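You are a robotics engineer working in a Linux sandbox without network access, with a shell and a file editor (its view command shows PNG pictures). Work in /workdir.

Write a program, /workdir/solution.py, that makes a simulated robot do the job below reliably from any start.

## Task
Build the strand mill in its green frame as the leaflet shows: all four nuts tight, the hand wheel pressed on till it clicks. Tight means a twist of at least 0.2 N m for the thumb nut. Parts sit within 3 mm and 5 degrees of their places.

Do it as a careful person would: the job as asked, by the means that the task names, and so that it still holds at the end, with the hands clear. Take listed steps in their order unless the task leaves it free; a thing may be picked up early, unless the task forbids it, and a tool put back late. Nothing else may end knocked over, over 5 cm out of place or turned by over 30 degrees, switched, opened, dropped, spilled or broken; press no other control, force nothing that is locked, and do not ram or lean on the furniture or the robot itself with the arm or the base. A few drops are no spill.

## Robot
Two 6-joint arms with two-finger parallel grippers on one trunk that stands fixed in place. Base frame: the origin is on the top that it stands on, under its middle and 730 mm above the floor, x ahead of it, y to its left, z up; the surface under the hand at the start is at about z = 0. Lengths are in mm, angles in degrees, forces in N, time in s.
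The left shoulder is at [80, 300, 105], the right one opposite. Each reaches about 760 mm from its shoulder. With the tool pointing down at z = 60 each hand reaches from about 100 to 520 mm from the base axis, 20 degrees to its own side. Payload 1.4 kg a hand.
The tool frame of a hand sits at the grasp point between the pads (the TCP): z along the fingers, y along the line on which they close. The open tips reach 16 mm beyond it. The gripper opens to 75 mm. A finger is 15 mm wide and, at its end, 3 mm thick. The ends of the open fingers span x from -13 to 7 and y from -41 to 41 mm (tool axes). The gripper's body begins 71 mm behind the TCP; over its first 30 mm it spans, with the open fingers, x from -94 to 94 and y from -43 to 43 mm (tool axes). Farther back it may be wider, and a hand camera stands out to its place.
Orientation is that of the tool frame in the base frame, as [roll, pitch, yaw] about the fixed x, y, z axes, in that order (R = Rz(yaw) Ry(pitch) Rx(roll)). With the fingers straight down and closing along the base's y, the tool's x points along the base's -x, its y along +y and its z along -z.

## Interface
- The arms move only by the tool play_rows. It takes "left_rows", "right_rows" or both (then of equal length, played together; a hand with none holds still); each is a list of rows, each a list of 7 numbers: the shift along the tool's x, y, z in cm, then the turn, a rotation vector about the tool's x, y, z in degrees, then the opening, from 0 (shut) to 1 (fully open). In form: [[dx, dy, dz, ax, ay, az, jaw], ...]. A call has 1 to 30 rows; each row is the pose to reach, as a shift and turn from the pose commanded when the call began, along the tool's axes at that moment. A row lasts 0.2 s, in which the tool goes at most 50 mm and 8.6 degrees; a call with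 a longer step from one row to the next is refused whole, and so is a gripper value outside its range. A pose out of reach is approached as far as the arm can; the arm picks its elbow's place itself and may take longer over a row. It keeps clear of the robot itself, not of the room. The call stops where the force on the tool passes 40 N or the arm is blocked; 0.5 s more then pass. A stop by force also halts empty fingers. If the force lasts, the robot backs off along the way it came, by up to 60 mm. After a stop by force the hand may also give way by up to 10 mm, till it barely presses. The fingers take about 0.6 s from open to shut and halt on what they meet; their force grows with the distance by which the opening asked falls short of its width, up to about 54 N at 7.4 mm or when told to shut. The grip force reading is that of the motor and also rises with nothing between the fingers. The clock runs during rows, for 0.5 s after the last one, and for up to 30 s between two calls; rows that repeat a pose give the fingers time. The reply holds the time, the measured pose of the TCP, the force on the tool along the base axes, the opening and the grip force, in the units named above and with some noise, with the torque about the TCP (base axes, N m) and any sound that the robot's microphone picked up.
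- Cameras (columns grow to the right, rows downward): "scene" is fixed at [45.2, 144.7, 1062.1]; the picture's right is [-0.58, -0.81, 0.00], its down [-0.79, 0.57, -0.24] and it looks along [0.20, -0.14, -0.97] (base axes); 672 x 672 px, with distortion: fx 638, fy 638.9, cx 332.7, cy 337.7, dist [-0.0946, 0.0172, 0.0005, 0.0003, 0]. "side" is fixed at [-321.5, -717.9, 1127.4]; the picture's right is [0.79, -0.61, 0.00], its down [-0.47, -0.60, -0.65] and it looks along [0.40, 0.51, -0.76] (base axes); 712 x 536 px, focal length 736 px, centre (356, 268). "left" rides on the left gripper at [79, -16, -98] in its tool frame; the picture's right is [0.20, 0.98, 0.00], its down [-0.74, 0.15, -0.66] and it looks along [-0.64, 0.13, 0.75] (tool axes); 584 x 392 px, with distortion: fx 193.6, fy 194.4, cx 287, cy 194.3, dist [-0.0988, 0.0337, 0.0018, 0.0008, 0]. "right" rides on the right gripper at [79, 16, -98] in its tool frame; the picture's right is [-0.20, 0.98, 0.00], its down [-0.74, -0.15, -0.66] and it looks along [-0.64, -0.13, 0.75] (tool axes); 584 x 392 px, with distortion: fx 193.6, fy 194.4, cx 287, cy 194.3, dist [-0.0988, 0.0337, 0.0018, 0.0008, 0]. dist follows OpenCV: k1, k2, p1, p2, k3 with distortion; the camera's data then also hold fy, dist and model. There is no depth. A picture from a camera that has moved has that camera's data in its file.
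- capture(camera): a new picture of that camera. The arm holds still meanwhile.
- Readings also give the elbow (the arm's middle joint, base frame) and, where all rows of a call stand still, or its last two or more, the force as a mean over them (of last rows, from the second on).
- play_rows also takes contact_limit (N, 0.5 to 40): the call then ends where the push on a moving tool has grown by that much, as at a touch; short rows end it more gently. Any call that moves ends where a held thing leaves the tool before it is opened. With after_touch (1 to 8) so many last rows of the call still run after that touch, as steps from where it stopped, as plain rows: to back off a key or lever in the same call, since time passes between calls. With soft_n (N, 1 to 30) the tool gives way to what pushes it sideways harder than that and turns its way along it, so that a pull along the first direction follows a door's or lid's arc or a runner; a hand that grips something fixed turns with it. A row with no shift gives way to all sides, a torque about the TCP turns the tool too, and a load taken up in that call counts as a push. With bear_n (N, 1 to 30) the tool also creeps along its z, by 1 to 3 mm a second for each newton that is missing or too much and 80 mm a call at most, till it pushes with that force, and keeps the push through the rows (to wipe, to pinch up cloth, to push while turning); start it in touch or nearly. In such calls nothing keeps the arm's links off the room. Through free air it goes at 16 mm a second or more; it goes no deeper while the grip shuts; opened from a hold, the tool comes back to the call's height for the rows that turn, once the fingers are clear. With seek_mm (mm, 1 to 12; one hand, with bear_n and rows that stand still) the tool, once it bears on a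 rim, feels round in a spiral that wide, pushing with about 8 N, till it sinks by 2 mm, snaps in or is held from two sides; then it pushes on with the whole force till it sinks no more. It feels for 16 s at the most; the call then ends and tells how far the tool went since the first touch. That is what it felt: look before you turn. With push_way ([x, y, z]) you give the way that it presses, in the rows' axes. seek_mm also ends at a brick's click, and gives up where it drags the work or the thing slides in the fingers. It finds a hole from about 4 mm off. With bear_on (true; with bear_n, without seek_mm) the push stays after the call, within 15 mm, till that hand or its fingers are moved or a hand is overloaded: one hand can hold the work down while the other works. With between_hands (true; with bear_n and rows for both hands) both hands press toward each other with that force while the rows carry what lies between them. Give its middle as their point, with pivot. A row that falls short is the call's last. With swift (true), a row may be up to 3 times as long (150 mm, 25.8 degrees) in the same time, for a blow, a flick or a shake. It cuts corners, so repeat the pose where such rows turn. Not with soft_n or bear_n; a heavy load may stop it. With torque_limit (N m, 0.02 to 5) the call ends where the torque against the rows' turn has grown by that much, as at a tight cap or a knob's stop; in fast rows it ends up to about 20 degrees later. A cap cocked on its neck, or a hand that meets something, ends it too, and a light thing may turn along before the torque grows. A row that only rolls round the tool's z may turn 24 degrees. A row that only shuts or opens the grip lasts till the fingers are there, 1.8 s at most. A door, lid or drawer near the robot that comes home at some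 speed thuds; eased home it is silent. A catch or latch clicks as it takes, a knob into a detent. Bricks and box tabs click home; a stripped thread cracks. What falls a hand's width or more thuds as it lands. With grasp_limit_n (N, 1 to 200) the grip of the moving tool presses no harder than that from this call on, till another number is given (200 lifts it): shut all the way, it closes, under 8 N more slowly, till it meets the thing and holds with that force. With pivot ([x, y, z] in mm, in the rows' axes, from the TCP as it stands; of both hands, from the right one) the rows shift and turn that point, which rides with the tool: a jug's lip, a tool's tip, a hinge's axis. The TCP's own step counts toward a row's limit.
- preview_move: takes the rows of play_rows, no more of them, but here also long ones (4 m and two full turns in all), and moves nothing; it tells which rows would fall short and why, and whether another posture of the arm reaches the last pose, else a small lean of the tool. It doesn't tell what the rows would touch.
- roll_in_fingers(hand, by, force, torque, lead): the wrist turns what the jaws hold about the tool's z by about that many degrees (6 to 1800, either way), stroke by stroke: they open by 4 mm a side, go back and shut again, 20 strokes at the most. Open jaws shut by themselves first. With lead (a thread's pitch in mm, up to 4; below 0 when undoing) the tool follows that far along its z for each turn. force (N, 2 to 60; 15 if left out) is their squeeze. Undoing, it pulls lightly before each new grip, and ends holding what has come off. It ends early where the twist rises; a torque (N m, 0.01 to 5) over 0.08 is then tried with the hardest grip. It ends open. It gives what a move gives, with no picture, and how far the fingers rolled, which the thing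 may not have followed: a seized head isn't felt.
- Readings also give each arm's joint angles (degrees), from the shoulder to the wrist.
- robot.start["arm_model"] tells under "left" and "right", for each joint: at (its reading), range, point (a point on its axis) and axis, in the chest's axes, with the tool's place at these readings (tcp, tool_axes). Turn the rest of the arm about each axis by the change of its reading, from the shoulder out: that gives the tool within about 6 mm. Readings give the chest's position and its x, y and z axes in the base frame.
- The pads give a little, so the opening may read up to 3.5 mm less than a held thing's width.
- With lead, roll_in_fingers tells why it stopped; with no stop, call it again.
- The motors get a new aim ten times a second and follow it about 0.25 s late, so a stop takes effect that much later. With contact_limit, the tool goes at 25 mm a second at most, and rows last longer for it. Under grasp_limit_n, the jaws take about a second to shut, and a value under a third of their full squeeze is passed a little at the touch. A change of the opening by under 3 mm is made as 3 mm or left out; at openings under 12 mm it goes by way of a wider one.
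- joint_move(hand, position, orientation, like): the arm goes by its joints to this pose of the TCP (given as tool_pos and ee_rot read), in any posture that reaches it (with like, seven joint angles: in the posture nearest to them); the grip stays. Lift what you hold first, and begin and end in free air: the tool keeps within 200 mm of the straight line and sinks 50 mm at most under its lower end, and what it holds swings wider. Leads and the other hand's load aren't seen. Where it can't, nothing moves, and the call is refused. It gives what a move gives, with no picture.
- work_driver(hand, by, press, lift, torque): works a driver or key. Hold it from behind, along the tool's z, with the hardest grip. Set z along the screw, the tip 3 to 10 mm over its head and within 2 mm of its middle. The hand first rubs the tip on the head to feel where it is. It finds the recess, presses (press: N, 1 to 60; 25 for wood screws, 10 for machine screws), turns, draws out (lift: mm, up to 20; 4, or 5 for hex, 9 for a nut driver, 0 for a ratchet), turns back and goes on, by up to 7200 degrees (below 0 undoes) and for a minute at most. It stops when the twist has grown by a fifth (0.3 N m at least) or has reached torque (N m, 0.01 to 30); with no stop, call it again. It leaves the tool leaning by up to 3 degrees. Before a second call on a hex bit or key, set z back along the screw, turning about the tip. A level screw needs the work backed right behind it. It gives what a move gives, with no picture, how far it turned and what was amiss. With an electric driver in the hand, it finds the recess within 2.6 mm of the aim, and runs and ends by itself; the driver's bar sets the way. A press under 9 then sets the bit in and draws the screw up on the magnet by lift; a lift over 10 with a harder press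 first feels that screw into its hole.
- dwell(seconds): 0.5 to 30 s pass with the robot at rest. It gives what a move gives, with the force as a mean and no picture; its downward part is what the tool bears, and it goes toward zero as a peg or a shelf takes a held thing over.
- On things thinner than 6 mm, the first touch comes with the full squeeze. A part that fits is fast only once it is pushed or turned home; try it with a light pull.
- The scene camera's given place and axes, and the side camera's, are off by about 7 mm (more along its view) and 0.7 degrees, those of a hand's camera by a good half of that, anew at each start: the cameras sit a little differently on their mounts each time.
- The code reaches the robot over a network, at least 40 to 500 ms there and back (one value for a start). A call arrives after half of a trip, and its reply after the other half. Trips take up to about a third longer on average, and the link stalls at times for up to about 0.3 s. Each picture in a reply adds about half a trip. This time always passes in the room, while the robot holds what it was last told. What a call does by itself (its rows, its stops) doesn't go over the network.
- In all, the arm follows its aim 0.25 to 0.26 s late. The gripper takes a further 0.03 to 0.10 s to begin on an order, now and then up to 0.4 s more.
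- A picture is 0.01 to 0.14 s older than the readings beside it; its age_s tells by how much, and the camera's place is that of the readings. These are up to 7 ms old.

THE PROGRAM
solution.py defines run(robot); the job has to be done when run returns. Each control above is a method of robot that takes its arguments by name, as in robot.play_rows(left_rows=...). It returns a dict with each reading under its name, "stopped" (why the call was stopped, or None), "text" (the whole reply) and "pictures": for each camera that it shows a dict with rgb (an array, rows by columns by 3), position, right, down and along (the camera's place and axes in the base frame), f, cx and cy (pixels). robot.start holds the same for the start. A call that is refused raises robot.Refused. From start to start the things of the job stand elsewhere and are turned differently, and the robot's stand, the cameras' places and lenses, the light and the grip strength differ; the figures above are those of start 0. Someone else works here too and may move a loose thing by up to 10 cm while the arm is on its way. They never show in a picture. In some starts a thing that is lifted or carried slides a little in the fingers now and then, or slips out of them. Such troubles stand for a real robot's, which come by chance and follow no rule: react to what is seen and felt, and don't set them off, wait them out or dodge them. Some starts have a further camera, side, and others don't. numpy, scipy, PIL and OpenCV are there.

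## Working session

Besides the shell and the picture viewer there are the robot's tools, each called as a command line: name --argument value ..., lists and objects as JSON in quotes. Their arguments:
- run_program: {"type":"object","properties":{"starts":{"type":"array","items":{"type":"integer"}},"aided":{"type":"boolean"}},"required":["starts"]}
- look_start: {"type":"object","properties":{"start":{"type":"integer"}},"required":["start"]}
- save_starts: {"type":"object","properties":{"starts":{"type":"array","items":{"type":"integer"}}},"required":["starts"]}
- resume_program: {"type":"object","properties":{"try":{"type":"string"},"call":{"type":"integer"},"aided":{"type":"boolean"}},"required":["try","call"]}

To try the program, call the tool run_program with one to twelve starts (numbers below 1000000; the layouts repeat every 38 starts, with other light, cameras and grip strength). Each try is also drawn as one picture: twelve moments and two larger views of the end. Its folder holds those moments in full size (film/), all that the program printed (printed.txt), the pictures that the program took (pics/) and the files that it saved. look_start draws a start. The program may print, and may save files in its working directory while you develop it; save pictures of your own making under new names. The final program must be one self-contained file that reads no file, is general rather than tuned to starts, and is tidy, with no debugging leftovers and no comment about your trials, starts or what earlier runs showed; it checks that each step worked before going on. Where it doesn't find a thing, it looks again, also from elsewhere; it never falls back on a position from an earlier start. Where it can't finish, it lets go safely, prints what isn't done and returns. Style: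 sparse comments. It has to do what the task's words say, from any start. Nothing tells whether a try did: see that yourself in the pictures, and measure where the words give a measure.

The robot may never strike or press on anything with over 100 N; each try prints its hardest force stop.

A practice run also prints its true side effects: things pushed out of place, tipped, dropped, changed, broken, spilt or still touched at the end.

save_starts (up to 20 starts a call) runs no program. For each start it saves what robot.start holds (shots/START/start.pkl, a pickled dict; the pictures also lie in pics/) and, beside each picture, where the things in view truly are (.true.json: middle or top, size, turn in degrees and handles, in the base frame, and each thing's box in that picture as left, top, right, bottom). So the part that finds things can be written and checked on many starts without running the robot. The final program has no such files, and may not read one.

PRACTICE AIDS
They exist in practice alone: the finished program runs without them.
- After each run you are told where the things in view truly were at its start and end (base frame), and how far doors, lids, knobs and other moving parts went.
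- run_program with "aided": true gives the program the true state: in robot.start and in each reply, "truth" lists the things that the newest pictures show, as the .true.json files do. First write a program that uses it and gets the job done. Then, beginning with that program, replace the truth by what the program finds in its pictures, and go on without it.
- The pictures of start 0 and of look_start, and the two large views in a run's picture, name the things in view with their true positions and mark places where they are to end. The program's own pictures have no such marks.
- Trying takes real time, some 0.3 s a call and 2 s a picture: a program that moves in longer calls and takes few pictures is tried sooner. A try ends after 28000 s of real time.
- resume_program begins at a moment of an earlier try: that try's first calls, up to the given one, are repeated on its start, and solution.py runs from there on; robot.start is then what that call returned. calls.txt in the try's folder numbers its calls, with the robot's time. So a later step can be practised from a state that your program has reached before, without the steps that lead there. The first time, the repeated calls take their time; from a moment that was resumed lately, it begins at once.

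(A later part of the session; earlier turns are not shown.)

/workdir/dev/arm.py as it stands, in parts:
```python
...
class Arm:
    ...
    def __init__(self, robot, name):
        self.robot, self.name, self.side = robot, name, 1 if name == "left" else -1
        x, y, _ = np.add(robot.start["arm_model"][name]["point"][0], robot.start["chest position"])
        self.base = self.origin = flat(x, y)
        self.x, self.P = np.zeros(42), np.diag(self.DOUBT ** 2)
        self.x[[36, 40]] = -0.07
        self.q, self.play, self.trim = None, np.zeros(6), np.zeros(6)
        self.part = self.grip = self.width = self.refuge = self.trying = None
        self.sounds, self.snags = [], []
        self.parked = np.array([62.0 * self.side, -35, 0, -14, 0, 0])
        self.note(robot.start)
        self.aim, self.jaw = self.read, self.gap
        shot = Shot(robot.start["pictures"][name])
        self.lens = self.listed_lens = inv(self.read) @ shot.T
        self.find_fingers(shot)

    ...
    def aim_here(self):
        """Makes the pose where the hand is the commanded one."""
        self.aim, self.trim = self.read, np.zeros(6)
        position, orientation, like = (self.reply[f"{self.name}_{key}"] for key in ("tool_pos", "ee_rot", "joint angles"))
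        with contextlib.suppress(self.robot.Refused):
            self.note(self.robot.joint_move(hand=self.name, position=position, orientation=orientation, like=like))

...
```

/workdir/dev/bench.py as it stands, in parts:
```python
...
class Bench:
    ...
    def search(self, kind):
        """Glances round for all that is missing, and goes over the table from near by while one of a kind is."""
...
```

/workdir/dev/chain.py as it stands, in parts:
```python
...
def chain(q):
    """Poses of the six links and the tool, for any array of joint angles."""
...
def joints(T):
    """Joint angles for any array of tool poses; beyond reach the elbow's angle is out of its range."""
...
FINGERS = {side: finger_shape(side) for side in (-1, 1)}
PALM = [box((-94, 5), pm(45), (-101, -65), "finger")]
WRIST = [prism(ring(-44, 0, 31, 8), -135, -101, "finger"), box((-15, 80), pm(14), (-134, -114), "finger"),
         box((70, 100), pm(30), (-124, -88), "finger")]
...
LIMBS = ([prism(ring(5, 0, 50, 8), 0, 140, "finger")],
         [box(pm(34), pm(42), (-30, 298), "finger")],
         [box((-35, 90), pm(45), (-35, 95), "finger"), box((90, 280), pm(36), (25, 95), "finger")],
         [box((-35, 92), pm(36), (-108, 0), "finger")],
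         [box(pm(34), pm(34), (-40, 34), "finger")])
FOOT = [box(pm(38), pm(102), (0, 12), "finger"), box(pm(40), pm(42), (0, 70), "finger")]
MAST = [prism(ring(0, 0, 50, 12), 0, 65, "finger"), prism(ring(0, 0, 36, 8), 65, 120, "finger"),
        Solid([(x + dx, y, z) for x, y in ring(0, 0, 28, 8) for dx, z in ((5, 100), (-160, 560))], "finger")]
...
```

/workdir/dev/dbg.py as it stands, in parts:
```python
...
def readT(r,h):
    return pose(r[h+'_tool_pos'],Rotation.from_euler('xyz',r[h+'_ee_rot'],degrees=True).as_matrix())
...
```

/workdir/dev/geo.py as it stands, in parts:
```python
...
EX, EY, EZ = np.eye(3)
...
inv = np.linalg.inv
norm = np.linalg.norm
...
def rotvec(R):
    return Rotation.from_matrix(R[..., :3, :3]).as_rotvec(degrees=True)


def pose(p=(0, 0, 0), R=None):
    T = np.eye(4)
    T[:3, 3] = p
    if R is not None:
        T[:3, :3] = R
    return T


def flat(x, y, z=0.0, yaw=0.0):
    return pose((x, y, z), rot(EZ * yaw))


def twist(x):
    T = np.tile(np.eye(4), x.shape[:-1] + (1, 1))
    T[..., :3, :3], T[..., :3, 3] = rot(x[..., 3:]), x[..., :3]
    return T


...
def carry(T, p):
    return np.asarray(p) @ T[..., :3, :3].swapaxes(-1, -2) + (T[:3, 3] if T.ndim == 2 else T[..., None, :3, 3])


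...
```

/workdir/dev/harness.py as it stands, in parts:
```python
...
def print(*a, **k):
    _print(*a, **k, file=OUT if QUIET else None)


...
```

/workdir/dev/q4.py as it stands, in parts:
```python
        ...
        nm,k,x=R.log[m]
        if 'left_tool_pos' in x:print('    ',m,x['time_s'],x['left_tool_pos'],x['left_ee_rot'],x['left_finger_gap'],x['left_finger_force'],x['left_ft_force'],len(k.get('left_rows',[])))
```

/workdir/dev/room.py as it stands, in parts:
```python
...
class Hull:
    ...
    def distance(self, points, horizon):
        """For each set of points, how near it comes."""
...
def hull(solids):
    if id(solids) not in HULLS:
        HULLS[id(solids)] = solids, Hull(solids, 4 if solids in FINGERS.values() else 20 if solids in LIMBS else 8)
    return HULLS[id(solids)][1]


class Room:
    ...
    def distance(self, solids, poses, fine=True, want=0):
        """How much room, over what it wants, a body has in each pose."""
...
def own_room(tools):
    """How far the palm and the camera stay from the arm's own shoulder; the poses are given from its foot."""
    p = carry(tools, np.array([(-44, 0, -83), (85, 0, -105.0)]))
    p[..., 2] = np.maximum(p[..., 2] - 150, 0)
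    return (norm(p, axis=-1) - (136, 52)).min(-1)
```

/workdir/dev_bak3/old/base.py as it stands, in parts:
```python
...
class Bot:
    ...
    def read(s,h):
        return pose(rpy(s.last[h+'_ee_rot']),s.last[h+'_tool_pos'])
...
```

View /workdir/runs/030_start4/film.png

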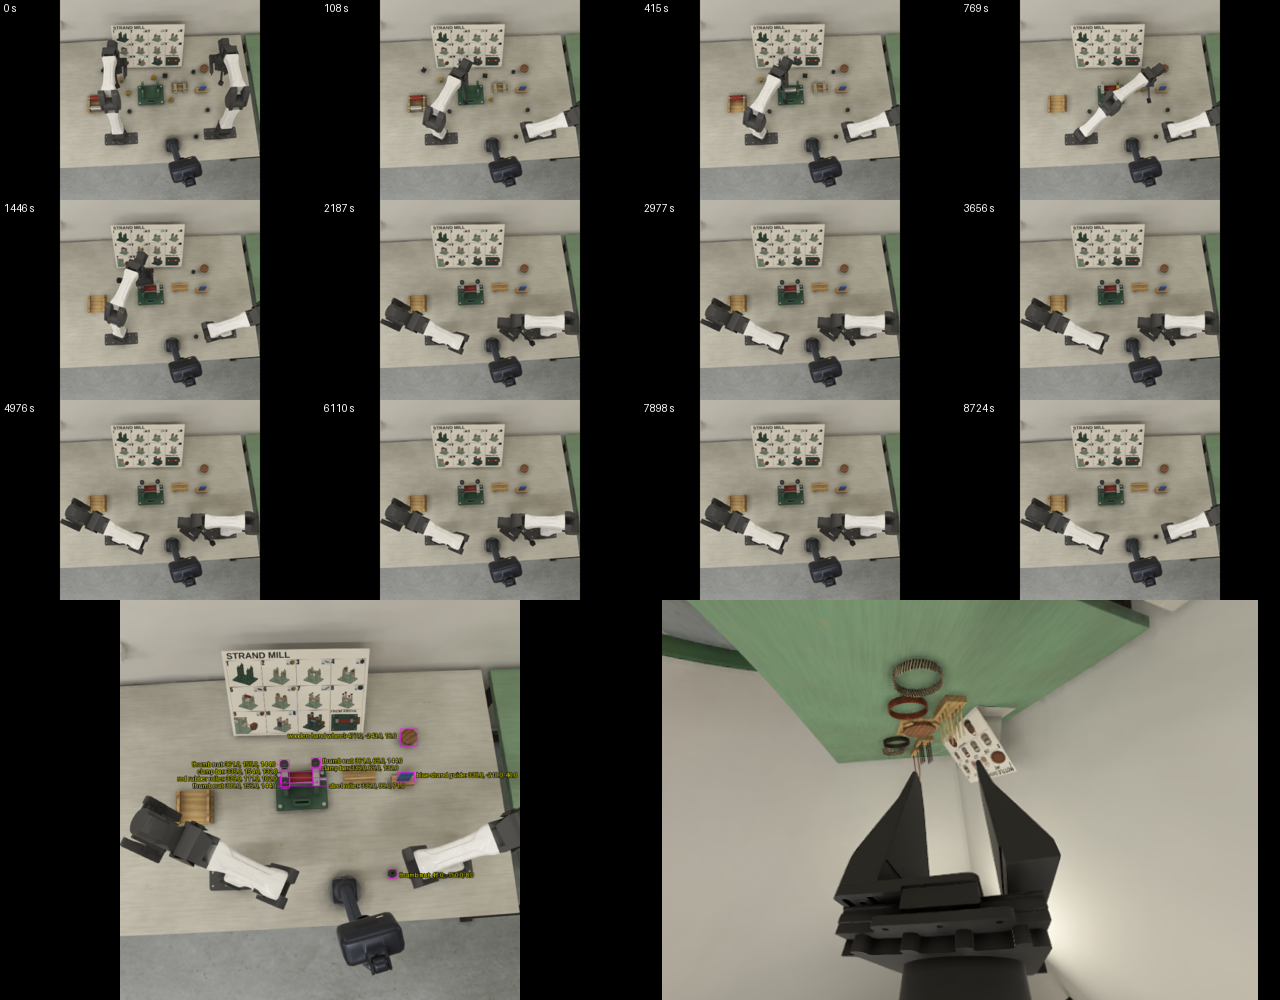

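```bash
cd /workdir/dev && cat harness.py dbg.py lib.py c1.py c2.py c3.py e3.py; ls -la ../runs/030_start4/ | head -20
```

```text
# ================================================================ DEV HARNESS
import pickle, io, time, traceback, base64, zlib
np.set_printoptions(precision=2, suppress=True, linewidth=200)
LOG, NOTES = [], []
INJECT = []


def _named():
    out = {}
    for n, v in globals().items():
        if isinstance(v, (Kind, type)) and getattr(v, '__module__', None) == Kind.__module__ or n in ('FRAME', 'CRADLE', 'RACK', 'STAND', 'LEAFLET'):
            out[n] = v
        if isinstance(v, Kind):
            out[n + '.solids'] = v.solids
    for k, h in enumerate(HOLDERS):
        out['H%d' % k] = h
    return out


def freeze(obj):
    names = {id(v): n for n, v in _named().items()}
    class P(pickle.Pickler):
        def persistent_id(s, o):
            if isinstance(o, Logged): return 'robot'
            if isinstance(o, Shot) and o is not getattr(obj, 'overhead', None): return 'none'
            if isinstance(o, Shot): return ('shot', cv2.imencode('.jpg', np.uint8(np.clip(o.rgb * 128, 0, 255)), [cv2.IMWRITE_JPEG_QUALITY, 93])[1], np.packbits(o.hidden), {k: v for k, v in o.__dict__.items() if k in ('T', 'focal', 'centre', 'dist', 'size')})
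            return names.get(id(o))
    f = io.BytesIO(); P(f).dump(obj); return zlib.compress(f.getvalue(), 1)


def thaw(data, robot=None):
    names = _named(); names['robot'] = robot; names['none'] = None
    class U(pickle.Unpickler):
        def persistent_load(s, n):
            if isinstance(n, str): return names[n]
            o = Shot.__new__(Shot); o.__dict__.update(n[3]); o.rgb = np.float32(cv2.imdecode(n[1], -1)) / 128
            o.hidden = np.unpackbits(n[2])[:o.rgb[..., 0].size].reshape(o.rgb.shape[:2]) > 0
            return o
    return U(io.BytesIO(zlib.decompress(data) if data[:1] == b'x' else data)).load()


class Logged:
    def __init__(s, robot, first=0):
        s.r, s.start, s.Refused, s.n = robot, robot.start, robot.Refused, first
        LOG.append((first, 'start', {}, s.slim(robot.start)))

    def slim(s, r):
        r = dict(r)
        r['pictures'] = {c: dict(p, rgb=cv2.imencode('.png', np.asarray(p['rgb']))[1]) for c, p in r['pictures'].items()}
        return r

    def inject(s, k):
        key = [a for a in k if a.endswith('_rows')][0]
        rows = np.array(k[key])
        if rows[-1, 6] > 0 or 'torque_limit' in k or np.abs(rows[:, :6]).max() < 0.8: return
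        if INJECT[0] >= len(rows):
            INJECT[0] -= len(rows); return
        at = INJECT.pop(0); keep = INJECT[:]; INJECT.clear()
        gap = [l[3] for l in LOG if key[:-5] + '_finger_gap' in l[3]][-1][key[:-5] + '_finger_gap']
        rows = np.vstack([rows, [rows[-1]] * 3])[:min(at + 3, 27)]; at = len(rows) - 3
        rows[at:, 6] = min(1, (gap + 9) / 75)
        rows = np.vstack([rows, [rows[-1]] * 3])
        s.play_rows(**{key: rows.tolist()})
        r = s.play_rows(**{key: [[0] * 7] * 3})
        say('injected slip', s.n, 'gap', r[key[:-5] + '_finger_gap'], r[key[:-5] + '_tool_pos'])
        INJECT[:] = keep
        return dict(r, stopped='injected: the held thing left the tool')

    def __getattr__(s, name):
        def call(**k):
            if name == 'play_rows' and INJECT:
                r = s.inject(k)
                if r: return r
            s.n += 1
            r = getattr(s.r, name)(**k)
            LOG.append((s.n, name, k, s.slim(r)))
            if r.get('stopped'): (print if 'torque_limit' in k else say)('!stopped', s.n, r['stopped'][:100])
            if r.get('heard'): say('!sound', s.n, r['heard'])
            return r
        return call


CHECK = {}


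def mark(job, tag):
    CHECK[job.robot.n] = tag, freeze(job)
    print('#', job.robot.n, tag, 't=%.0f' % max(a.reply['time_s'] for a in job.arms))


def NOTE(tag, shot, fit):
    o = fit.outline
    if len(o.points) and hasattr(o, 'trust'):
        NOTES.append((getattr(shot, 'n', LOG[-1][0]), tag, shot.pixels(carry(fit.T, o.points)).astype(np.float32), o.trust.astype(np.float16), o.miss(shot, fit.T).astype(np.float16), fit.T))


def TRUE(job, arm, name, near, shoot=True):
    """true pose of the named thing nearest to a mill point, in mill axes"""
    if shoot: arm.look()
    ts = LOG[-1][3].get('truth') or []
    for r in [LOG[-1][3]] + [l[3] for l in LOG]:
        for t in r.get('truth') or []:
            if 'frame' in t['name']: job.__dict__.setdefault('_frame', t)
    best = None
    F = job.__dict__.get('_F')
    if F is None: return None
    for t in ts:
        if name in t['name']:
            p = carry(inv(F), t['centre'])
            if best is None or norm(p - near) < norm(best[0] - near): best = p, t['yaw'], t['tilt'], {k: v for k, v in t.items() if k not in ('name', 'centre', 'size', 'yaw', 'tilt', 'foot_top_z', 'box')}
    return best


_run = globals().get('run')


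_print = print
OUT = io.StringIO()


def print(*a, **k):
    _print(*a, **k, file=OUT if QUIET else None)


QUIET = False


def say(*a):
    print('>>', *a)
    if QUIET: _print(*a)


def run(robot):
    global QUIET
    QUIET = True
    t0 = time.process_time()
    robot = Logged(robot, RESUME[0] if RESUME else 0)
    try:
        if RESUME:
            job = thaw(zlib.decompress(base64.b64decode(RESUME[1])), robot)
            experiment(job)
        elif 'experiment' in globals():
            experiment(Job(robot))
        else:
            _run(robot)
    except Exception:
        print(traceback.format_exc()); say(robot.n, traceback.format_exc()[-260:])
    say('calls', robot.n, 'cpu %.0f' % (time.process_time() - t0))
    open('out.txt', 'w').write(OUT.getvalue())
    pickle.dump((LOG, NOTES, CHECK), open('log.pkl', 'wb'))
import pickle,glob,json,sys,time
from mont import mont,label
np.set_printoptions(precision=2,suppress=True,linewidth=200)
class Run:
    def __init__(s,run,st=''):
        s.dir=sorted(glob.glob(f'/workdir/runs/{int(run):03d}_start{st}' if st!='' else f'/workdir/runs/{int(run):03d}_*')+glob.glob(f'/workdir/runs/{int(run):03d}_start{st}_*'))[0]
        log,s.notes,s.check=pickle.load(open(s.dir+'/log.pkl','rb'))
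        s.log={n:(name,k,r) for n,name,k,r in log}
    def pic(s,n,cam=None):
        ps=s.log[n][2]['pictures'];p=ps[cam] if cam else list(ps.values())[0]
        return dict(p,rgb=cv2.imdecode(p['rgb'],cv2.IMREAD_UNCHANGED))
    def pics(s,a=1,b=1e9): return [n for n,(name,k,r) in s.log.items() if r['pictures'] and a<=n<=b]
    def job(s,n): return thaw(s.check[n][1])
    def draw(s,n,sc=1,crop=None,tags=None,centre=None,dots=True):
        im=cv2.resize(s.pic(n)['rgb'][...,::-1],None,fx=sc,fy=sc,interpolation=cv2.INTER_CUBIC);allp=[];names=[]
        last={}
        for m,tag,uv,tr,ms,T in s.notes:
            if m==n and (tags is None or any(t in tag for t in tags)): last[tag]=uv,tr,ms
        for tag,(uv,tr,ms) in last.items():
            if 'frame' not in tag or len(last)==1: allp.append(uv)
            names.append(tag)
            for p,t,m in zip((uv+.5)*sc-.5,tr,ms):
                col=(255,0,0) if t<.03 else (0,0,255) if abs(m)>1 else (0,255,255)
                if dots:cv2.circle(im,tuple(int(x) for x in p*16),9,col,-1,cv2.LINE_AA,4)
        if crop:
            w,h=(crop,crop) if np.isscalar(crop) else crop
            if centre is not None:c=np.array(centre)*sc
            elif allp:p=np.vstack(allp);c=(p.min(0)+p.max(0))/2*sc
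            else:c=np.array(im.shape[1::-1])/2
            x=int(np.clip(c[0]-w//2,0,max(0,im.shape[1]-w)));y=int(np.clip(c[1]-h//2,0,max(0,im.shape[0]-h)))
            im=im[y:y+h,x:x+w]
        return label(im,f'{n} '+','.join(names))
def readT(r,h):
    return pose(r[h+'_tool_pos'],Rotation.from_euler('xyz',r[h+'_ee_rot'],degrees=True).as_matrix())
def draw(shot,raw,items,sc=2,crop=None,tag=''):
    im=cv2.resize(raw[...,::-1],None,fx=sc,fy=sc,interpolation=cv2.INTER_CUBIC)
    allp=[]
    for o,T in items:
        uv=shot.pixels(carry(T,o.points));allp.append(uv)
        tr=getattr(o,'trust',np.ones(len(uv)));ms=o.miss(shot,T) if hasattr(o,'found') else 0*tr
        for p,t,m in zip((uv+.5)*sc-.5,tr,ms):
            col=(255,0,0) if t<.03 else (0,0,255) if abs(m)>1 else (0,255,255)
            cv2.circle(im,tuple(int(x) for x in p*16),10,col,-1,cv2.LINE_AA,4)
    if crop:
        p=np.vstack(allp);c=((p.min(0)+p.max(0))/2*sc).astype(int) if len(p) else shot.size*sc//2
        x=int(np.clip(c[0]-crop//2,0,max(0,im.shape[1]-crop)));y=int(np.clip(c[1]-crop//2,0,max(0,im.shape[0]-crop)))
        im=im[y:y+crop,x:x+crop]
    return label(im,tag)
for _f in ['geo','see','parts','chain','room','find','arm','bench','plan','job','harness','dbg']:
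    exec(compile(open(f'/workdir/dev/{_f}.py').read(),_f,'exec'))
exec(open('/workdir/dev/lib.py').read())
import re,collections
base,out=pickle.load(open('../runs/028_start0/prev.pkl','rb'))
C=collections.Counter();ok=[];bad=[];edge=[];last=[]
for qs,t in out:
    m=re.search(r'\(row (\d+): ([^;]*); short by ([\d.]+) mm and ([\d.]+) degrees(.*)',t)
    if not m: C[t[:40]]+=1; ok+=list(qs[8::3])+[qs[-1]]; continue
    k=int(m[1])-1;C[m[2]]+=1
    if 'body' in m[2] and k>0:
        ok+=list(qs[:k][::-1][:7:3]);bad.append(qs[k]);edge.append((qs[k-1],qs[k],float(m[3])))
ok,bad=np.array(ok),np.array(bad)
if __name__=='__main__':
    print(C,len(ok),len(bad),base[:3,3])
    print(collections.Counter(t[:t.find('(')] for _,t in out).most_common(8))
    To,Tb=chain(ok)[:,6],chain(bad)[:,6]
    print('own ok',np.percentile(own_room(To),(0,1,5,20)),'bad',np.percentile(own_room(Tb),(0,5,20,50,80,95,100)))
    import matplotlib;matplotlib.use('Agg');import matplotlib.pyplot as plt
    f,ax=plt.subplots(2,3,figsize=(16,11))
    for j,pt in enumerate([(-44,0,-83),(85,0,-105),(0,0,0)]):
        for T,c in((To,'g'),(Tb,'r')):
            p=carry(base@T,np.array([pt],float))[:,0];ax[0,j].plot(p[:,0],p[:,1],c+'.',ms=2 if c=='g' else 5);ax[1,j].plot(p[:,1],p[:,2],c+'.',ms=2 if c=='g' else 5)
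        ax[0,j].set_aspect(1);ax[1,j].set_aspect(1)
    plt.tight_layout();plt.savefig('../m1.png',dpi=90)
exec(open('c1.py').read().split("if __name__")[0])
To,Tb=chain(ok)[:,6],chain(bad)[:,6]
ims=[]
for a,b,oa,ob in ((1,0,520,120),(1,2,520,20)):
  for j,pt in enumerate([(-44,0,-83),(85,0,-105),(0,0,0)]):
    im=np.full((480,620,3),255,np.uint8)
    for T,c in((To,(0,200,0)),(Tb,(0,0,255))):
        p=carry(base@T,np.array([pt],float))[:,0]
        for x in p:cv2.circle(im,(int((x[a]+oa)*.85),int(480-(x[b]+ob)*.85)),1 if c[1] else 2,c,-1)
    for x in ((60,-300,0),(0,0,0),(60,-300,105)):cv2.circle(im,(int((x[a]+oa)*.85),int(480-(x[b]+ob)*.85)),5,(255,0,0),-1)
    ims.append(label(im[:,:530],str(pt)+'xyz'[a]+'xyz'[b]))
mont(ims,3)
exec(open('c1.py').read().split("if __name__")[0])
def dist(A,TA,B,TB):
    a,b=hull(A),hull(B)
    rel=inv(TB)@TA
    return np.minimum(b.distance(carry(rel,a.wires[True]),200),a.distance(carry(inv(rel),b.wires[True]),200))
def feats(q):
    L=chain(q);T=L[:,6];I=np.tile(np.eye(4),(len(q),1,1));M=I@inv(base)
    mov={'palm':(PALM,T),'wr':([WRIST[0]],T),'cam':(CAM,T),'fL':(FINGERS[1],T@pose(EY*37.5)),'fR':(FINGERS[-1],T@pose(-EY*37.5)),'l3':(LIMBS[3],L[:,3]),'l4':(LIMBS[4],L[:,4]),'l2':(LIMBS[2],L[:,2])}
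    fix={'foot':(FOOT,I),'l0':(LIMBS[0],L[:,0]),'l1':(LIMBS[1],L[:,1]),'mast':(MAST,M)}
    return {(a,b):dist(*mov[a],*fix[b]) for a in mov for b in fix if (a,b) not in (('l2','l1'),)}
CAM=WRIST[1:]
E=[]
for a,b,s in edge:
    d=norm(chain(a)[6,:3,3]-chain(b)[6,:3,3]);E.append(b+(a-b)*min(1,s/max(d,1e-3)))
E=np.array(E)
if __name__=='__main__':
    Fo,Fe=feats(ok[::2]),feats(E)
    for k in Fo: print(k,'ok',np.percentile(Fo[k],(0,.3,1,3)).round(),'edge',np.percentile(Fe[k],(0,3,10,25)).round())
    lo={k:np.percentile(Fo[k],.1) for k in Fo}
    M=np.array([Fe[k]-lo[k] for k in Fo]);ks=list(Fo)
    print(collections.Counter(ks[i] for i in M.argmin(0)).most_common(),np.percentile(M.min(0),(5,25,50,75,90,97)))
    print([(s,round(norm(chain(a)[6,:3,3]-chain(b)[6,:3,3]),1)) for a,b,s in edge[:30]])
from ed import *
between('arm.py','    def may_reach(self, tool):','    def qualms','''    def allows(self, qs):
        """Asks the robot whether it would go along a line of joint angles without meeting itself."""
        tools = chain(qs)[:, 6]
        if own_room(tools).min() > 50 and norm((self.base @ tools)[:, :2, 3], axis=1).min() > 200:
            return True
        poses = self.base @ tools[np.linspace(len(qs) - 1, 0, min(len(qs), 30)).round().astype(int)[::-1]]
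        rows = np.c_[untwist(inv(self.aim) @ poses) * (0.1, 0.1, 0.1, 1, 1, 1), np.full(len(poses), self.jaw / 75)]
        try:
            return "robot's body" not in self.robot.preview_move(**{self.name + "_rows": rows.tolist()})["text"]
        except self.robot.Refused:
            return True

    def may_reach(self, tool):
        """Whether the robot's own body leaves room for the hand to come down into a pose."""
        outward = unit((tool[:3, 3] - self.foot[:3, 3]) * (1, 1, 0)) + self.foot[:3, 0]
        above, goal = self.solve(np.array([shifted(tool, 35 * outward + 100 * EZ), tool]))
        stops = [self.q, (self.q[0], *self.parked[1:]), (goal[0] / 2, -10, -10, -30, 0, 0), above, goal]
        return self.allows(np.vstack([np.linspace(a, b, 7)[1:] for a, b in zip(stops, stops[1:])]))

''')
sub('plan.py','if self.costs[k, g] < np.inf and self.cramp[k, g] < 40 and not self.arm.may_reach','if self.costs[k, g] < np.inf and not self.arm.may_reach')
sub('parts.py','''HALF_Z, (ON_X,), [(EY, 40, (x, 0, z), x) for x in (0, 4.5, 6.5) for z in (32, 20)] + [(EX, 6, (0, 0, 30), 1.0)])''',
'''HALF_Z, (ON_X, ON_Y), [(EY, 40, (x, 0, z), x) for x in (0, 4.5, 6.5) for z in (32, 20)]
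             + [(EX, 6, (0, 0, 30), 1.0), (EX, 6, (0, 10, 20), 6.0)])''')
between('bench.py','''                for a, b in zip(path, path[1:]):
                    if (a, b) not in known''','''                    arm.jaw, arm.refuge = jaw, None''','''                qs = np.empty((0, 6))
                for a, b in zip(path, path[1:]):
                    qs = np.vstack([qs, arm.solve(foot @ chain(line(nodes[a], nodes[b])[1:])[:, 6])])
                    if (a, b) not in known and not (free(nodes[a], nodes[b], wide) and arm.allows(qs)):
                        cost[a, b] = cost[b, a] = 0
                        break
                    known.add((a, b))
                else:
''')
sub('bench.py','arm.follow(arm.solve(foot @ chain(qs)[:, 6]) + arm.trim)','arm.follow(qs + arm.trim)')
total 125840
drwxr-xr-x  4 agent agent      4096 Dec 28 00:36 .
drwxr-xr-x 84 agent agent      4096 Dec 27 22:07 ..
-rw-r--r--  1 agent agent    396725 Jan  1  1970 calls.txt
drwxr-xr-x  2 agent agent      4096 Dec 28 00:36 film
-rw-r--r--  1 agent agent    837905 Jan  1  1970 film.png
-rw-r--r--  1 agent agent 127415290 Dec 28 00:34 log.pkl
-rw-r--r--  1 agent agent     50840 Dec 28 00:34 out.txt
drwxr-xr-x  2 agent agent     12288 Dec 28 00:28 pics
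-rw-r--r--  1 agent agent      1346 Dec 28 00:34 printed.txt
-rw-r--r--  1 agent agent    118935 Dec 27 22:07 solution.py
```

```bash
cd /workdir/dev && cat > c4.py <<'EOF'
exec(open('/workdir/dev/lib.py').read())
import re,collections
out=[]
for st in (4,15,17,23,33,22,18):
    r=Run(30,st)
    s0=r.log[0][2]
    base={h:flat(*np.add(s0['arm_model'][h]['point'][0],s0['chest position'])[:2]) for h in ('left','right')}
    # commanded pose: track
    aim={h:readT(s0,h) for h in base}
    for n in sorted(r.log):
        name,k,rep=r.log[n]
        if name=='play_rows':
            for h in base:
                if h+'_rows' in k:
                    row=np.array(k[h+'_rows'][-1][:6])*(10,10,10,1,1,1)
                    aim[h]=readT(rep,h) if rep.get('stopped') else aim[h]@twist(row)
        if name=='joint_move':
            aim[k['hand']]=pose(k['position'],Rotation.from_euler('xyz',k['orientation'],degrees=True).as_matrix())
        if name=='preview_move':
            h='left' if 'left_rows' in k else 'right'
            rows=np.array(k[h+'_rows'])
            T=aim[h]@twist(rows[:,:6]*(10,10,10,1,1,1))
            out.append((st,n,h,base[h],np.vstack([joints(inv(base[h])@aim[h]),joints(inv(base[h])@T)]).astype(np.float32),rows[-1,6],rep['text']))
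    print(st,len(out),base['right'][:3,3],base['left'][:3,3])
pickle.dump(out,open('prev.pkl','wb'))
C=collections.Counter(re.sub(r'[-\d.]+','#',o[-1])[:260] for o in out)
for t,c in C.most_common(14):print(c,t)
EOF
python3 c4.py
```

```text
4 13898 [  60.  -299.9    0. ] [ 60.  300.1   0. ]
15 21164 [  60.1 -300.     0. ] [ 60.1 300.    0. ]
17 21936 [  60.  -300.2    0. ] [ 60.  299.8   0. ]
23 23565 [  60.  -300.1    0. ] [ 60.  299.9   0. ]
33 24147 [  60.1 -300.3    0. ] [ 60.1 299.7   0. ]
22 24662 [  60. -300.    0.] [ 60. 300.   0.]
18 25015 [  60.1 -300.     0. ] [ 60.1 300.    0. ]
13319 every row is in reach
814 right hand would fall short: row # (row #: joint # at its end (# is at the shoulder); short by # mm and # degrees; another posture of the arm reaches the last pose)
731 right hand would fall short: row #, #, # (row #: the arm would meet the robot's body; short by # mm and # degrees; no clear posture reaches the last pose from here)
708 right hand would fall short: row # (row #: the arm would meet the robot's body; short by # mm and # degrees; no clear posture reaches the last pose from here; it does with the tool turned by [#, #, #] degrees about the base axes)
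601 right hand would fall short: row #, # (row #: the arm would meet the robot's body; short by # mm and # degrees; no clear posture reaches the last pose from here; it does with the tool turned by [#, #, #] degrees about the base axes)
484 right hand would fall short: row #, # (row #: the arm would meet the robot's body; short by # mm and # degrees; no clear posture reaches the last pose from here)
467 right hand would fall short: row #, #, # (row #: joint # at its end (# is at the shoulder); short by # mm and # degrees; another posture of the arm reaches the last pose)
462 left hand would fall short: row #, #, #, #, #, #, #, # (row #: the arm would meet the other arm; short by # mm and # degrees; no clear posture reaches the last pose from here; it does with the tool turned by [#, #, #] degrees about the base axes)
422 left hand would fall short: row #, #, #, #, #, #, # (row #: the arm would meet the other arm; short by # mm and # degrees; another posture of the arm reaches the last pose)
388 right hand would fall short: row #, #, #, # (row #: the arm would meet the robot's body; short by # mm and # degrees; no clear posture reaches the last pose from here)
387 right hand would fall short: row #, #, # (row #: the arm would meet the robot's body; short by # mm and # degrees; no clear posture reaches the last pose from here; it does with the tool turned by [#, #, #] degrees about the base axes)
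352 left hand would fall short: row # (row #: joint # at its end (# is at the shoulder); short by # mm and # degrees; another posture of the arm reaches the last pose)
332 left hand would fall short: row #, #, # (row #: the arm would meet the other arm; short by # mm and # degrees; no clear posture reaches the last pose from here; it does with the tool turned by [#, #, #] degrees about the base axes)
285 right hand would fall short: row #, #, #, # (row #: joint # at its end (# is at the shoulder); short by # mm and # degrees; another posture of the arm reaches the last pose)
```

```bash
cd /workdir/dev && cat > c5.py <<'EOF'
exec(open('/workdir/dev/lib.py').read())
import re,collections
out=pickle.load(open('prev.pkl','rb'))
ok={'left':[],'right':[]};edge={'left':[],'right':[]};other={'left':[],'right':[]};C=collections.Counter()
for st,n,h,base,qs,jaw,t in out:
    m=re.search(r'short: row ([\d, ]+) \(row (\d+): ([^;]*); short by ([\d.]+) mm and ([\d.]+) degrees(.*)',t)
    if not m: ok[h]+=list(np.c_[qs,np.full(len(qs),jaw)][-5::2]); C[h,t[:30]]+=1; continue
    k=int(m[2]);C[h,m[3][:45]]+=1
    if 'body' in m[3] or 'other' in m[3]:
        ok[h]+=list(np.c_[qs,np.full(len(qs),jaw)][max(1,k-2):k])
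        (edge if 'body' in m[3] else other)[h].append(np.r_[qs[k-1],qs[k],float(m[4]),float(m[5]),jaw,st,n])
def uniq(a,cols): 
    a=np.array(a);return a[np.unique(np.round(a[:,cols]/1.5),axis=0,return_index=True)[1]] if len(a) else a
ok={h:uniq(v,range(6)) for h,v in ok.items()};edge={h:uniq(v,range(6,12)) for h,v in edge.items()};other={h:uniq(v,range(6,12)) for h,v in other.items()}
print(C);print({h:(len(ok[h]),len(edge[h]),len(other[h])) for h in ok})
pickle.dump((ok,edge,other),open('prev2.pkl','wb'))
EOF
python3 c5.py; cat p1.py
```

```text
Counter({('right', 'every row is in reach'): 10798, ('right', "the arm would meet the robot's body"): 4350, ('left', 'the arm would meet the other arm'): 3375, ('left', 'every row is in reach'): 2521, ('right', 'joint 4 at its end (1 is at the shoulder)'): 2049, ('left', 'joint 4 at its end (1 is at the shoulder)'): 1513, ('right', 'joint 6 at its end (1 is at the shoulder)'): 197, ('right', 'the arm would meet the other arm'): 102, ('left', "the arm would meet the robot's body"): 34, ('left', 'joint 4, 6 at its end (1 is at the shoulder)'): 33, ('left', 'joint 6 at its end (1 is at the shoulder)'): 26, ('left', "the arm can't take that pose from this postur"): 9, ('right', 'joint 4, 6 at its end (1 is at the shoulder)'): 8})
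{'left': (4346, 25, 592), 'right': (13539, 1631, 81)}
exec(open('/workdir/dev/lib.py').read())
import f2,io,contextlib
class FakeRobot:
    def preview_move(s,**k):return {'text':''}
KN={'brass':BRASS,'spacer':SPACER,'steel':STEEL,'red':RED,'clamp':BAR,'nut':NUT,'wheel':WHEEL,'guide':GUIDE}
def truthM(th):
    g=[t for t in th if 'guide' in t['name']][0]
    return flat(*g['centre'][:2],0,g['yaw']+90)@flat(0,320)
def true_parts(th,Mt):
    out=[]
    for x in th:
        k=[v for n,v in KN.items() if n in x['name']]
        if not k:continue
        k=k[0];c=carry(inv(Mt),np.array(x['centre']));yaw=x['yaw']+90-heading(Mt)
        if k in(STEEL,RED):T=pose((c[0],335,25))
        elif k is WHEEL:T=flat(c[0],c[1],25)
        else:T=flat(*c,yaw)@pose(R=rot(OVER if x['tilt']>120 else UPRIGHT))
        out.append(Part(k,T))
    return out
def fake(n):
    r=FakeRobot();r.start=pickle.load(open(f'../shots/{n}/start.pkl','rb'))
    with contextlib.redirect_stdout(io.StringIO()):b=Job(r)
    th=f2.truth(n);Mt=truthM(th);b.margin=0
    for a in b.arms:a.origin=inv(Mt)@a.base;a.q=a.parked
    b.parts=true_parts(th,Mt);b.leaflet=f2.R[n][2] if n!=6 else flat(160,0)
    b.holders={HOLDERS[0]:flat(-50,335),HOLDERS[1]:flat(0,-320),HOLDERS[2]:flat(30,-185)}
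    return b
if __name__=='__main__':
  for n in map(int,sys.argv[1:]) if sys.argv[1:] else f2.R:
    b=fake(n);o=[];t=time.time()
    for step in b.steps:
        for _ in range(10):
            empty=[s for s in step if not s.part]
            if not empty:break
            parts=[p for p in b.parts if p.state=='loose' and p.kind is step[0].kind]
            if not parts:o.append('none');break
            m=b.plan(parts,empty)
            if m.cost==np.inf:o.append(step[0].kind.name[:3]+':----');break
            o.append('%s%s:%s%.0f'%('' if m.seat else '>',m.part.kind.name[:3],m.arm.name[0].upper(),m.cost)+('/%d'%m.fall if m.fall else ''))
            m.part.T=m.rest
            if m.seat:m.seat.part=m.part;m.part.state='placed'
    print(n,*o,'%.0fs'%(time.time()-t),flush=True)
```

```bash
cd /workdir/dev && cat > c6.py <<'EOF'
exec(open('/workdir/dev/lib.py').read())
import collections
ok,edge,other=pickle.load(open('prev2.pkl','rb'))
base=flat(60,-300)
O=ok['right'][:,:6];E=edge['right']
a,b=E[:,:6],E[:,6:12]
d=norm(chain(a)[:,6,:3,3]-chain(b)[:,6,:3,3],axis=1)
ang=norm(rotvec(inv(chain(a)[:,6])@chain(b)[:,6]),axis=1)
sh=np.minimum(1,np.maximum(E[:,12]/np.maximum(d,1e-3),E[:,13]/np.maximum(ang,1e-3)))
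B=b;Eq=b+(a-b)*sh[:,None]
def dist(A,TA,B,TB):
    a,b=hull(A),hull(B)
    rel=inv(TB)@TA
    return np.concatenate([np.minimum(b.distance(carry(rel[i:i+500],a.wires[True]),200),a.distance(carry(inv(rel[i:i+500]),b.wires[True]),200)) for i in range(0,len(rel),500)])
CAM=WRIST[1:];WR=[WRIST[0]]
def feats(q):
    L=chain(q);T=L[:,6];I=np.tile(np.eye(4),(len(q),1,1));M=I@inv(base)
    mov={'palm':(PALM,T),'wr':(WR,T),'cam':(CAM,T),'fL':(FINGERS[1],T@pose(EY*37.5)),'fR':(FINGERS[-1],T@pose(-EY*37.5)),'l3':(LIMBS[3],L[:,3]),'l4':(LIMBS[4],L[:,4]),'l2':(LIMBS[2],L[:,2])}
    fix={'foot':(FOOT,I),'l0':(LIMBS[0],L[:,0]),'l1':(LIMBS[1],L[:,1]),'mast':(MAST,M)}
    return {(a,b):dist(*mov[a],*fix[b]) for a in mov for b in fix if (a,b) not in (('l2','l1'),)}
if __name__=='__main__':
    Fo,Fe=feats(O[::3]),feats(B)
    for k in Fo: print(k,'ok',np.percentile(Fo[k],(0,.3,1,3)).round(),'bad',np.percentile(Fe[k],(0,3,10,25,50)).round())
    lo={k:np.percentile(Fo[k],.1) for k in Fo}
    M=np.array([Fe[k]-lo[k] for k in Fo]);ks=list(Fo)
    print(collections.Counter(ks[i] for i in M.argmin(0)).most_common(),np.percentile(M.min(0),(5,25,50,75,90,97)))
    print(np.percentile(own_room(chain(O)[:,6]),(0,1,5,20)),np.percentile(own_room(chain(B)[:,6]),(0,5,25,50,75,95,100)))
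    print(np.percentile(sh,(5,25,50,75,95)),np.percentile(d,(5,50,95)))
EOF
python3 c6.py
```

```text
('palm', 'foot') ok [30. 38. 44. 52.] bad [27. 38. 45. 52. 61.]
('palm', 'l0') ok [16. 19. 23. 27.] bad [10. 18. 23. 32. 42.]
('palm', 'l1') ok [14. 21. 27. 33.] bad [ 4. 20. 27. 32. 41.]
('palm', 'mast') ok [ 4. 21. 28. 36.] bad [ 0. 31. 43. 55. 66.]
('wr', 'foot') ok [59. 67. 75. 85.] bad [59. 70. 77. 85. 93.]
('wr', 'l0') ok [40. 51. 55. 62.] bad [38. 52. 56. 63. 74.]
('wr', 'l1') ok [45. 55. 61. 67.] bad [36. 53. 59. 67. 76.]
('wr', 'mast') ok [33. 52. 59. 65.] bad [18. 65. 74. 81. 96.]
('cam', 'foot') ok [14. 25. 33. 45.] bad [ 5. 27. 46. 69. 82.]
('cam', 'l0') ok [-26. -18.  -7.  12.] bad [-27. -11.  10.  27.  38.]
('cam', 'l1') ok [-27. -19. -14.  -7.] bad [-28. -17. -11.  -2.  13.]
('cam', 'mast') ok [ 1. 19. 30. 46.] bad [ 1. 76. 83. 92. 99.]
('fL', 'foot') ok [ 2. 20. 28. 35.] bad [ 3. 18. 27. 37. 52.]
('fL', 'l0') ok [ 6. 13. 19. 35.] bad [ 4. 14. 28. 57. 82.]
('fL', 'l1') ok [-2.  9. 16. 28.] bad [-4.  8. 19. 43. 64.]
('fL', 'mast') ok [ 6. 14. 22. 29.] bad [12. 33. 42. 50. 59.]
('fR', 'foot') ok [ 1. 12. 17. 24.] bad [-2.  9. 18. 25. 34.]
('fR', 'l0') ok [ 3. 10. 12. 17.] bad [-3.  8. 11. 20. 31.]
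('fR', 'l1') ok [-2.  3.  6. 10.] bad [-10.  -1.   4.  14.  26.]
('fR', 'mast') ok [11. 20. 28. 40.] bad [  4.  41.  67. 103. 136.]
('l3', 'foot') ok [53. 77. 83. 97.] bad [ 56.  76.  91. 101. 113.]
('l3', 'l0') ok [38. 51. 59. 64.] bad [30. 49. 58. 64. 76.]
('l3', 'l1') ok [51. 59. 65. 71.] bad [41. 57. 64. 72. 81.]
('l3', 'mast') ok [-2. 14. 24. 38.] bad [-35.  26.  40.  62.  89.]
('l4', 'foot') ok [58. 66. 77. 86.] bad [ 52.  68.  79.  89. 104.]
('l4', 'l0') ok [36. 43. 51. 59.] bad [35. 43. 52. 61. 74.]
('l4', 'l1') ok [46. 54. 57. 64.] bad [33. 53. 58. 67. 76.]
('l4', 'mast') ok [19. 42. 48. 57.] bad [-0. 50. 59. 70. 83.]
('l2', 'foot') ok [ 48. 108. 119. 134.] bad [108. 128. 141. 151. 162.]
('l2', 'l0') ok [40. 81. 91. 99.] bad [ 62.  91.  98. 104. 108.]
('l2', 'mast') ok [31. 55. 64. 74.] bad [ -5.  64.  76.  88. 104.]
[(('fR', 'l0'), 416), (('fR', 'foot'), 174), (('palm', 'l0'), 149), (('cam', 'l1'), 126), (('l4', 'mast'), 124), (('fL', 'foot'), 84), (('cam', 'l0'), 69), (('palm', 'l1'), 64), (('fR', 'l1'), 58), (('palm', 'foot'), 53), (('wr', 'foot'), 49), (('fL', 'l1'), 49), (('l4', 'l1'), 39), (('fL', 'l0'), 25), (('l3', 'mast'), 25), (('l4', 'l0'), 22), (('l4', 'foot'), 20), (('l3', 'l1'), 15), (('l3', 'l0'), 13), (('palm', 'mast'), 13), (('l3', 'foot'), 12), (('fR', 'mast'), 10), (('cam', 'foot'), 8), (('wr', 'l0'), 5), (('wr', 'mast'), 4), (('wr', 'l1'), 3), (('cam', 'mast'), 1), (('l2', 'mast'), 1)] [-5.01  2.12  9.73 17.06 23.46 27.89]
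[-5.44  5.91 16.08 38.9 ] [ -4.05   5.54  14.64  27.19  43.6   59.1  163.93]
[0.31 0.56 0.83 1.   1.  ] [ 3.12  9.97 19.49]
```

```bash
cd /workdir/dev && cat > c7.py <<'EOF'
exec(open('c6.py').read().split("if __name__")[0])
from scipy.optimize import least_squares
rng=np.random.default_rng(0)
near=own_room(chain(O)[:,6])<75
O1=O[near];O1=O1[rng.permutation(len(O1))[:4000]]
keep=own_room(chain(B)[:,6])<75
B1=B[keep];print(len(O1),len(B1),(~keep).sum())
Q=np.vstack([O1,B1]);y=np.r_[np.ones(len(O1)),-np.ones(len(B1))]
L=chain(Q);T=L[:,6];in1=inv(L[:,1])@T;in0=inv(L[:,0])@T
def seg(p,z0,z1,c=(0,0)):
    return norm(np.stack([p[...,0]-c[0],p[...,1]-c[1],p[...,2]-np.clip(p[...,2],z0,z1)],-1),axis=-1)
def model(x,parts=False):
    P=x[:-9].reshape(-1,4);z0,z1,u0,u1,r1,fy,fz,r2,cx=x[-9:]
    p=carry(T,P[:,:3]);q=carry(in1,P[:,:3])
    d=np.stack([seg(p,z0,z1,(cx,0))-P[:,3],seg(q,u0,u1)-P[:,3]-r1,seg(p[...,[0,2,1]],-fy,fy,(0,fz))-P[:,3]-r2],-1)
    return d.reshape(len(d),-1) if parts else d.reshape(len(d),-1).min(1)
best=None
for trial in range(4):
    P=np.array([(-44,0,-83,110),(85,0,-105,50),(-10,30,-20,70),(-10,-30,-20,70),(-44,0,-150,90),(-70,0,-60,90)],float)+rng.normal(0,8,(6,4))*(trial>0)
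    x0=np.r_[P.ravel(),0,130,0,264,-15,60,0,-25,0]
    f=lambda x:np.r_[np.sqrt(np.logaddexp(0,-y*model(x)/2)+1e-9)*np.where(y>0,1,1.4),(x-x0)/60]
    s=least_squares(f,x0,diff_step=None,x_scale=10,max_nfev=40,loss='soft_l1')
    d=model(s.x);print(s.cost,(d[y>0]<0).mean(),(d[y<0]>0).mean());print(s.x[:-9].reshape(-1,4),s.x[-9:]);print(collections.Counter(map(lambda k:divmod(int(k),3),model(s.x,True)[y<0].argmin(1))))
EOF
time python3 c7.py
```

```text
4000 1624 7
863.7356990509265 0.12775 0.13177339901477833
[[   0.86  -35.73    3.6    78.  ]
 [  81.27   23.08 -134.66   83.45]
 [  -5.89   39.41    1.8    80.75]
 [  27.75  -62.86  -51.98   53.72]
 [ -44.     -0.   -150.     90.  ]
 [ -36.88  -11.28  -46.94  112.74]] [  0.   109.06  11.62 264.   -15.87  85.88  24.44 -23.17  -8.23]
Counter({(0, 2): 1042, (2, 2): 218, (1, 1): 112, (5, 2): 66, (1, 0): 57, (3, 1): 48, (0, 1): 39, (0, 0): 30, (2, 0): 5, (3, 0): 5, (1, 2): 2})
1696.1092458970152 0.21425 0.5024630541871922
[[ -43.55   -0.45 -227.14  148.88]
 [  12.94    7.55 -225.77   95.4 ]
 [ -15.13   20.93  -14.56   63.86]
 [  71.51  -54.37 -212.84   24.3 ]
 [ -35.47  -16.36 -151.82   92.29]
 [ -61.86   -4.24  -61.33   95.96]] [  0.   108.86 217.39 264.    81.41  60.     0.   -25.   -18.3 ]
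Counter({(0, 1): 886, (3, 1): 545, (1, 1): 193})
860.8095114903485 0.127 0.13854679802955666
[[ -26.15   -6.87  -65.21  122.65]
 [  79.59   21.65 -139.25   80.42]
 [  -0.14   40.04    8.89   66.52]
 [  -0.03  -36.03    6.19   69.68]
 [ -42.31   -4.47 -144.79   85.  ]
 [ -65.44   -3.58  -66.26   93.  ]] [ -0.   116.42   3.82 264.    -9.67  86.42  23.1  -16.13  -7.  ]
Counter({(3, 2): 1019, (2, 2): 212, (1, 1): 114, (0, 1): 91, (0, 2): 86, (1, 0): 52, (3, 1): 48, (1, 2): 1, (2, 1): 1})
1701.214376856328 0.22825 0.5073891625615764
[[ -43.22   -0.15 -226.46  135.26]
 [ -29.36    3.14 -235.41  121.1 ]
 [ -38.09   38.67  -21.48   75.87]
 [  85.81  -62.33 -216.62   -5.36]
 [ -34.83   -8.11 -151.62   89.92]
 [ -67.37    8.12  -63.89   90.19]] [  0.   116.99 219.58 264.    96.21  60.     0.   -25.    -1.92]
Counter({(0, 1): 1057, (3, 1): 489, (1, 1): 78})
real	0m18.078s
user	0m31.976s
sys	0m0.140s
```

```bash
cd /workdir/dev && cat > c7.py <<'EOF'
exec(open('c6.py').read().split("if __name__")[0])
from scipy.optimize import least_squares
rng=np.random.default_rng(0)
OJ=ok['right'];near=own_room(chain(O)[:,6])<90
O1=OJ[near];O1=O1[rng.permutation(len(O1))[:7000]]
BJ=np.c_[B,E[:,14]];keep=own_room(chain(B)[:,6])<90
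B1=BJ[keep];print(len(O1),len(B1),(~keep).sum(),collections.Counter(np.round(O1[:,6],1)),collections.Counter(np.round(B1[:,6],1)))
Q=np.vstack([O1,B1]);y=np.r_[np.ones(len(O1)),-np.ones(len(B1))];gap=Q[:,6]*75
L=chain(Q[:,:6]);T=L[:,6];up=inv(L[:,1])
def seg(p,z0,z1,c=(0,0)):
    return norm(np.stack([p[...,0]-c[0],p[...,1]-c[1],p[...,2]-np.clip(p[...,2],z0,z1)],-1),axis=-1)
def model(x,parts=False):
    P=x[:-9].reshape(-1,4);z0,z1,u0,u1,r1,fy,fz,r2,cx=x[-9:]
    P=np.vstack([P[:1]*(1,-1,1,1),P]);pts=np.tile(P[:,:3],(len(T),1,1));pts[:,0,1]-=gap/2*G;pts[:,1,1]+=gap/2*G
    p=np.einsum('nij,nkj->nki',T[:,:3,:3],pts)+T[:,None,:3,3];q=np.einsum('nij,nkj->nki',up[:,:3,:3],p)+up[:,None,:3,3]
    d=np.stack([seg(p,z0,z1)-P[:,3],seg(q,u0,u1)-P[:,3]-r1,seg(p[...,[0,2,1]],-fy,fy,(cx,fz))-P[:,3]-r2],-1)
    return d.reshape(len(d),-1) if parts else d.reshape(len(d),-1).min(1)
for G in (1,0):
  for trial in range(2):
    P=np.array([(0,0+37*(1-G),5,68),(80,22,-137,82),(-30,0,-65,120),(-70,0,-80,90)],float)+rng.normal(0,5,(4,4))*(trial>0)
    x0=np.r_[P.ravel(),0,112,5,264,-10,86,23,-16,0]
    f=lambda x:np.r_[np.sqrt(np.logaddexp(0,-y*model(x)/2)+1e-9)*np.where(y>0,1,1.6),(x-x0)/60]
    s=least_squares(f,x0,x_scale=10,max_nfev=40,loss='soft_l1')
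    d=model(s.x);print(G,s.cost,(d[y>0]<0).mean(),(d[y<0]>0).mean(),'ok',np.percentile(d[y>0],(.1,1,5)),'bad',np.percentile(d[y<0],(90,95,99,100)));print(s.x[:-9].reshape(-1,4),s.x[-9:]);print(collections.Counter(map(lambda k:divmod(int(k),3),model(s.x,True)[y<0].argmin(1))))
print(B[~keep].round(),carry(base@chain(B[~keep])[:,6],np.zeros((1,3)))[:,0].round())
EOF
time python3 c7.py
```

```text
5429 1628 3 Counter({np.float64(1.0): 5220, np.float64(0.5): 131, np.float64(0.0): 55, np.float64(0.3): 23}) Counter({np.float64(1.0): 1604, np.float64(0.5): 23, np.float64(0.3): 1})
1 1094.294482136184 0.11438570639160066 0.15294840294840295 ok [-12.7   -6.7   -2.63] bad [ 0.74  2.21  5.28 75.34]
[[   0.24    1.29    6.69   70.96]
 [  77.59   19.68 -135.96   81.84]
 [ -29.     -3.05  -67.35  128.94]
 [ -70.     -0.    -80.     90.  ]] [ -0.   115.73   9.39 264.   -10.65  84.82  22.07 -17.56   1.41]
Counter({(0, 2): 1004, (1, 2): 207, (2, 1): 107, (3, 1): 95, (3, 2): 94, (2, 0): 59, (0, 1): 47, (0, 0): 13, (2, 2): 2})
1 1094.3786455926995 0.11420151040707313 0.15294840294840295 ok [-12.7   -6.7   -2.64] bad [ 0.75  2.19  5.28 75.35]
[[   0.27    1.33    6.73   70.86]
 [  77.48   19.67 -136.01   81.66]
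 [ -29.12   -3.02  -67.15  128.76]
 [ -74.02   -1.13  -78.57   91.41]] [ -0.   116.15   9.82 264.   -10.37  84.77  22.01 -17.43   1.4 ]
Counter({(0, 2): 1004, (1, 2): 207, (2, 1): 107, (3, 1): 95, (3, 2): 94, (2, 0): 59, (0, 1): 47, (0, 0): 13, (2, 2): 2})
0 1113.99321850949 0.11770123411309634 0.15233415233415235 ok [-12.18  -6.85  -2.72] bad [ 0.81  2.16  5.65 75.77]
[[   0.55   38.76    7.56   70.39]
 [  77.69   19.73 -135.94   81.92]
 [ -28.93   -3.08  -66.5   128.73]
 [ -70.      0.    -80.     90.  ]] [ -0.   115.55   8.44 264.   -10.83  84.92  22.95 -18.45   1.08]
Counter({(0, 2): 1002, (1, 2): 209, (2, 1): 107, (3, 1): 95, (3, 2): 94, (2, 0): 59, (0, 1): 47, (0, 0): 13, (2, 2): 2})
0 1114.0175306547862 0.11733284214404126 0.15294840294840295 ok [-12.17  -6.87  -2.73] bad [ 0.81  2.15  5.64 75.76]
[[   0.54   38.73    7.5    70.45]
 [  77.64   19.72 -136.09   82.02]
 [ -28.96   -3.07  -66.62  128.8 ]
 [ -74.6    -0.59  -70.45   88.66]] [  0.   115.51   8.49 264.   -10.84  84.96  23.03 -18.53   1.1 ]
Counter({(0, 2): 1002, (1, 2): 209, (2, 1): 107, (3, 1): 95, (3, 2): 94, (2, 0): 59, (0, 1): 47, (0, 0): 13, (2, 2): 2})
[[ 82.  -6.  49. -80. -35. -41.]
 [105.   2.  22.  -7. -25.  36.]
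 [109. -10.  24. -12. -12.  29.]] [[ 173.    8.   43.]
 [ 104. -102.  130.]
 [  52. -110.  136.]]
real	0m38.591s
user	0m51.257s
sys	0m0.084s
```

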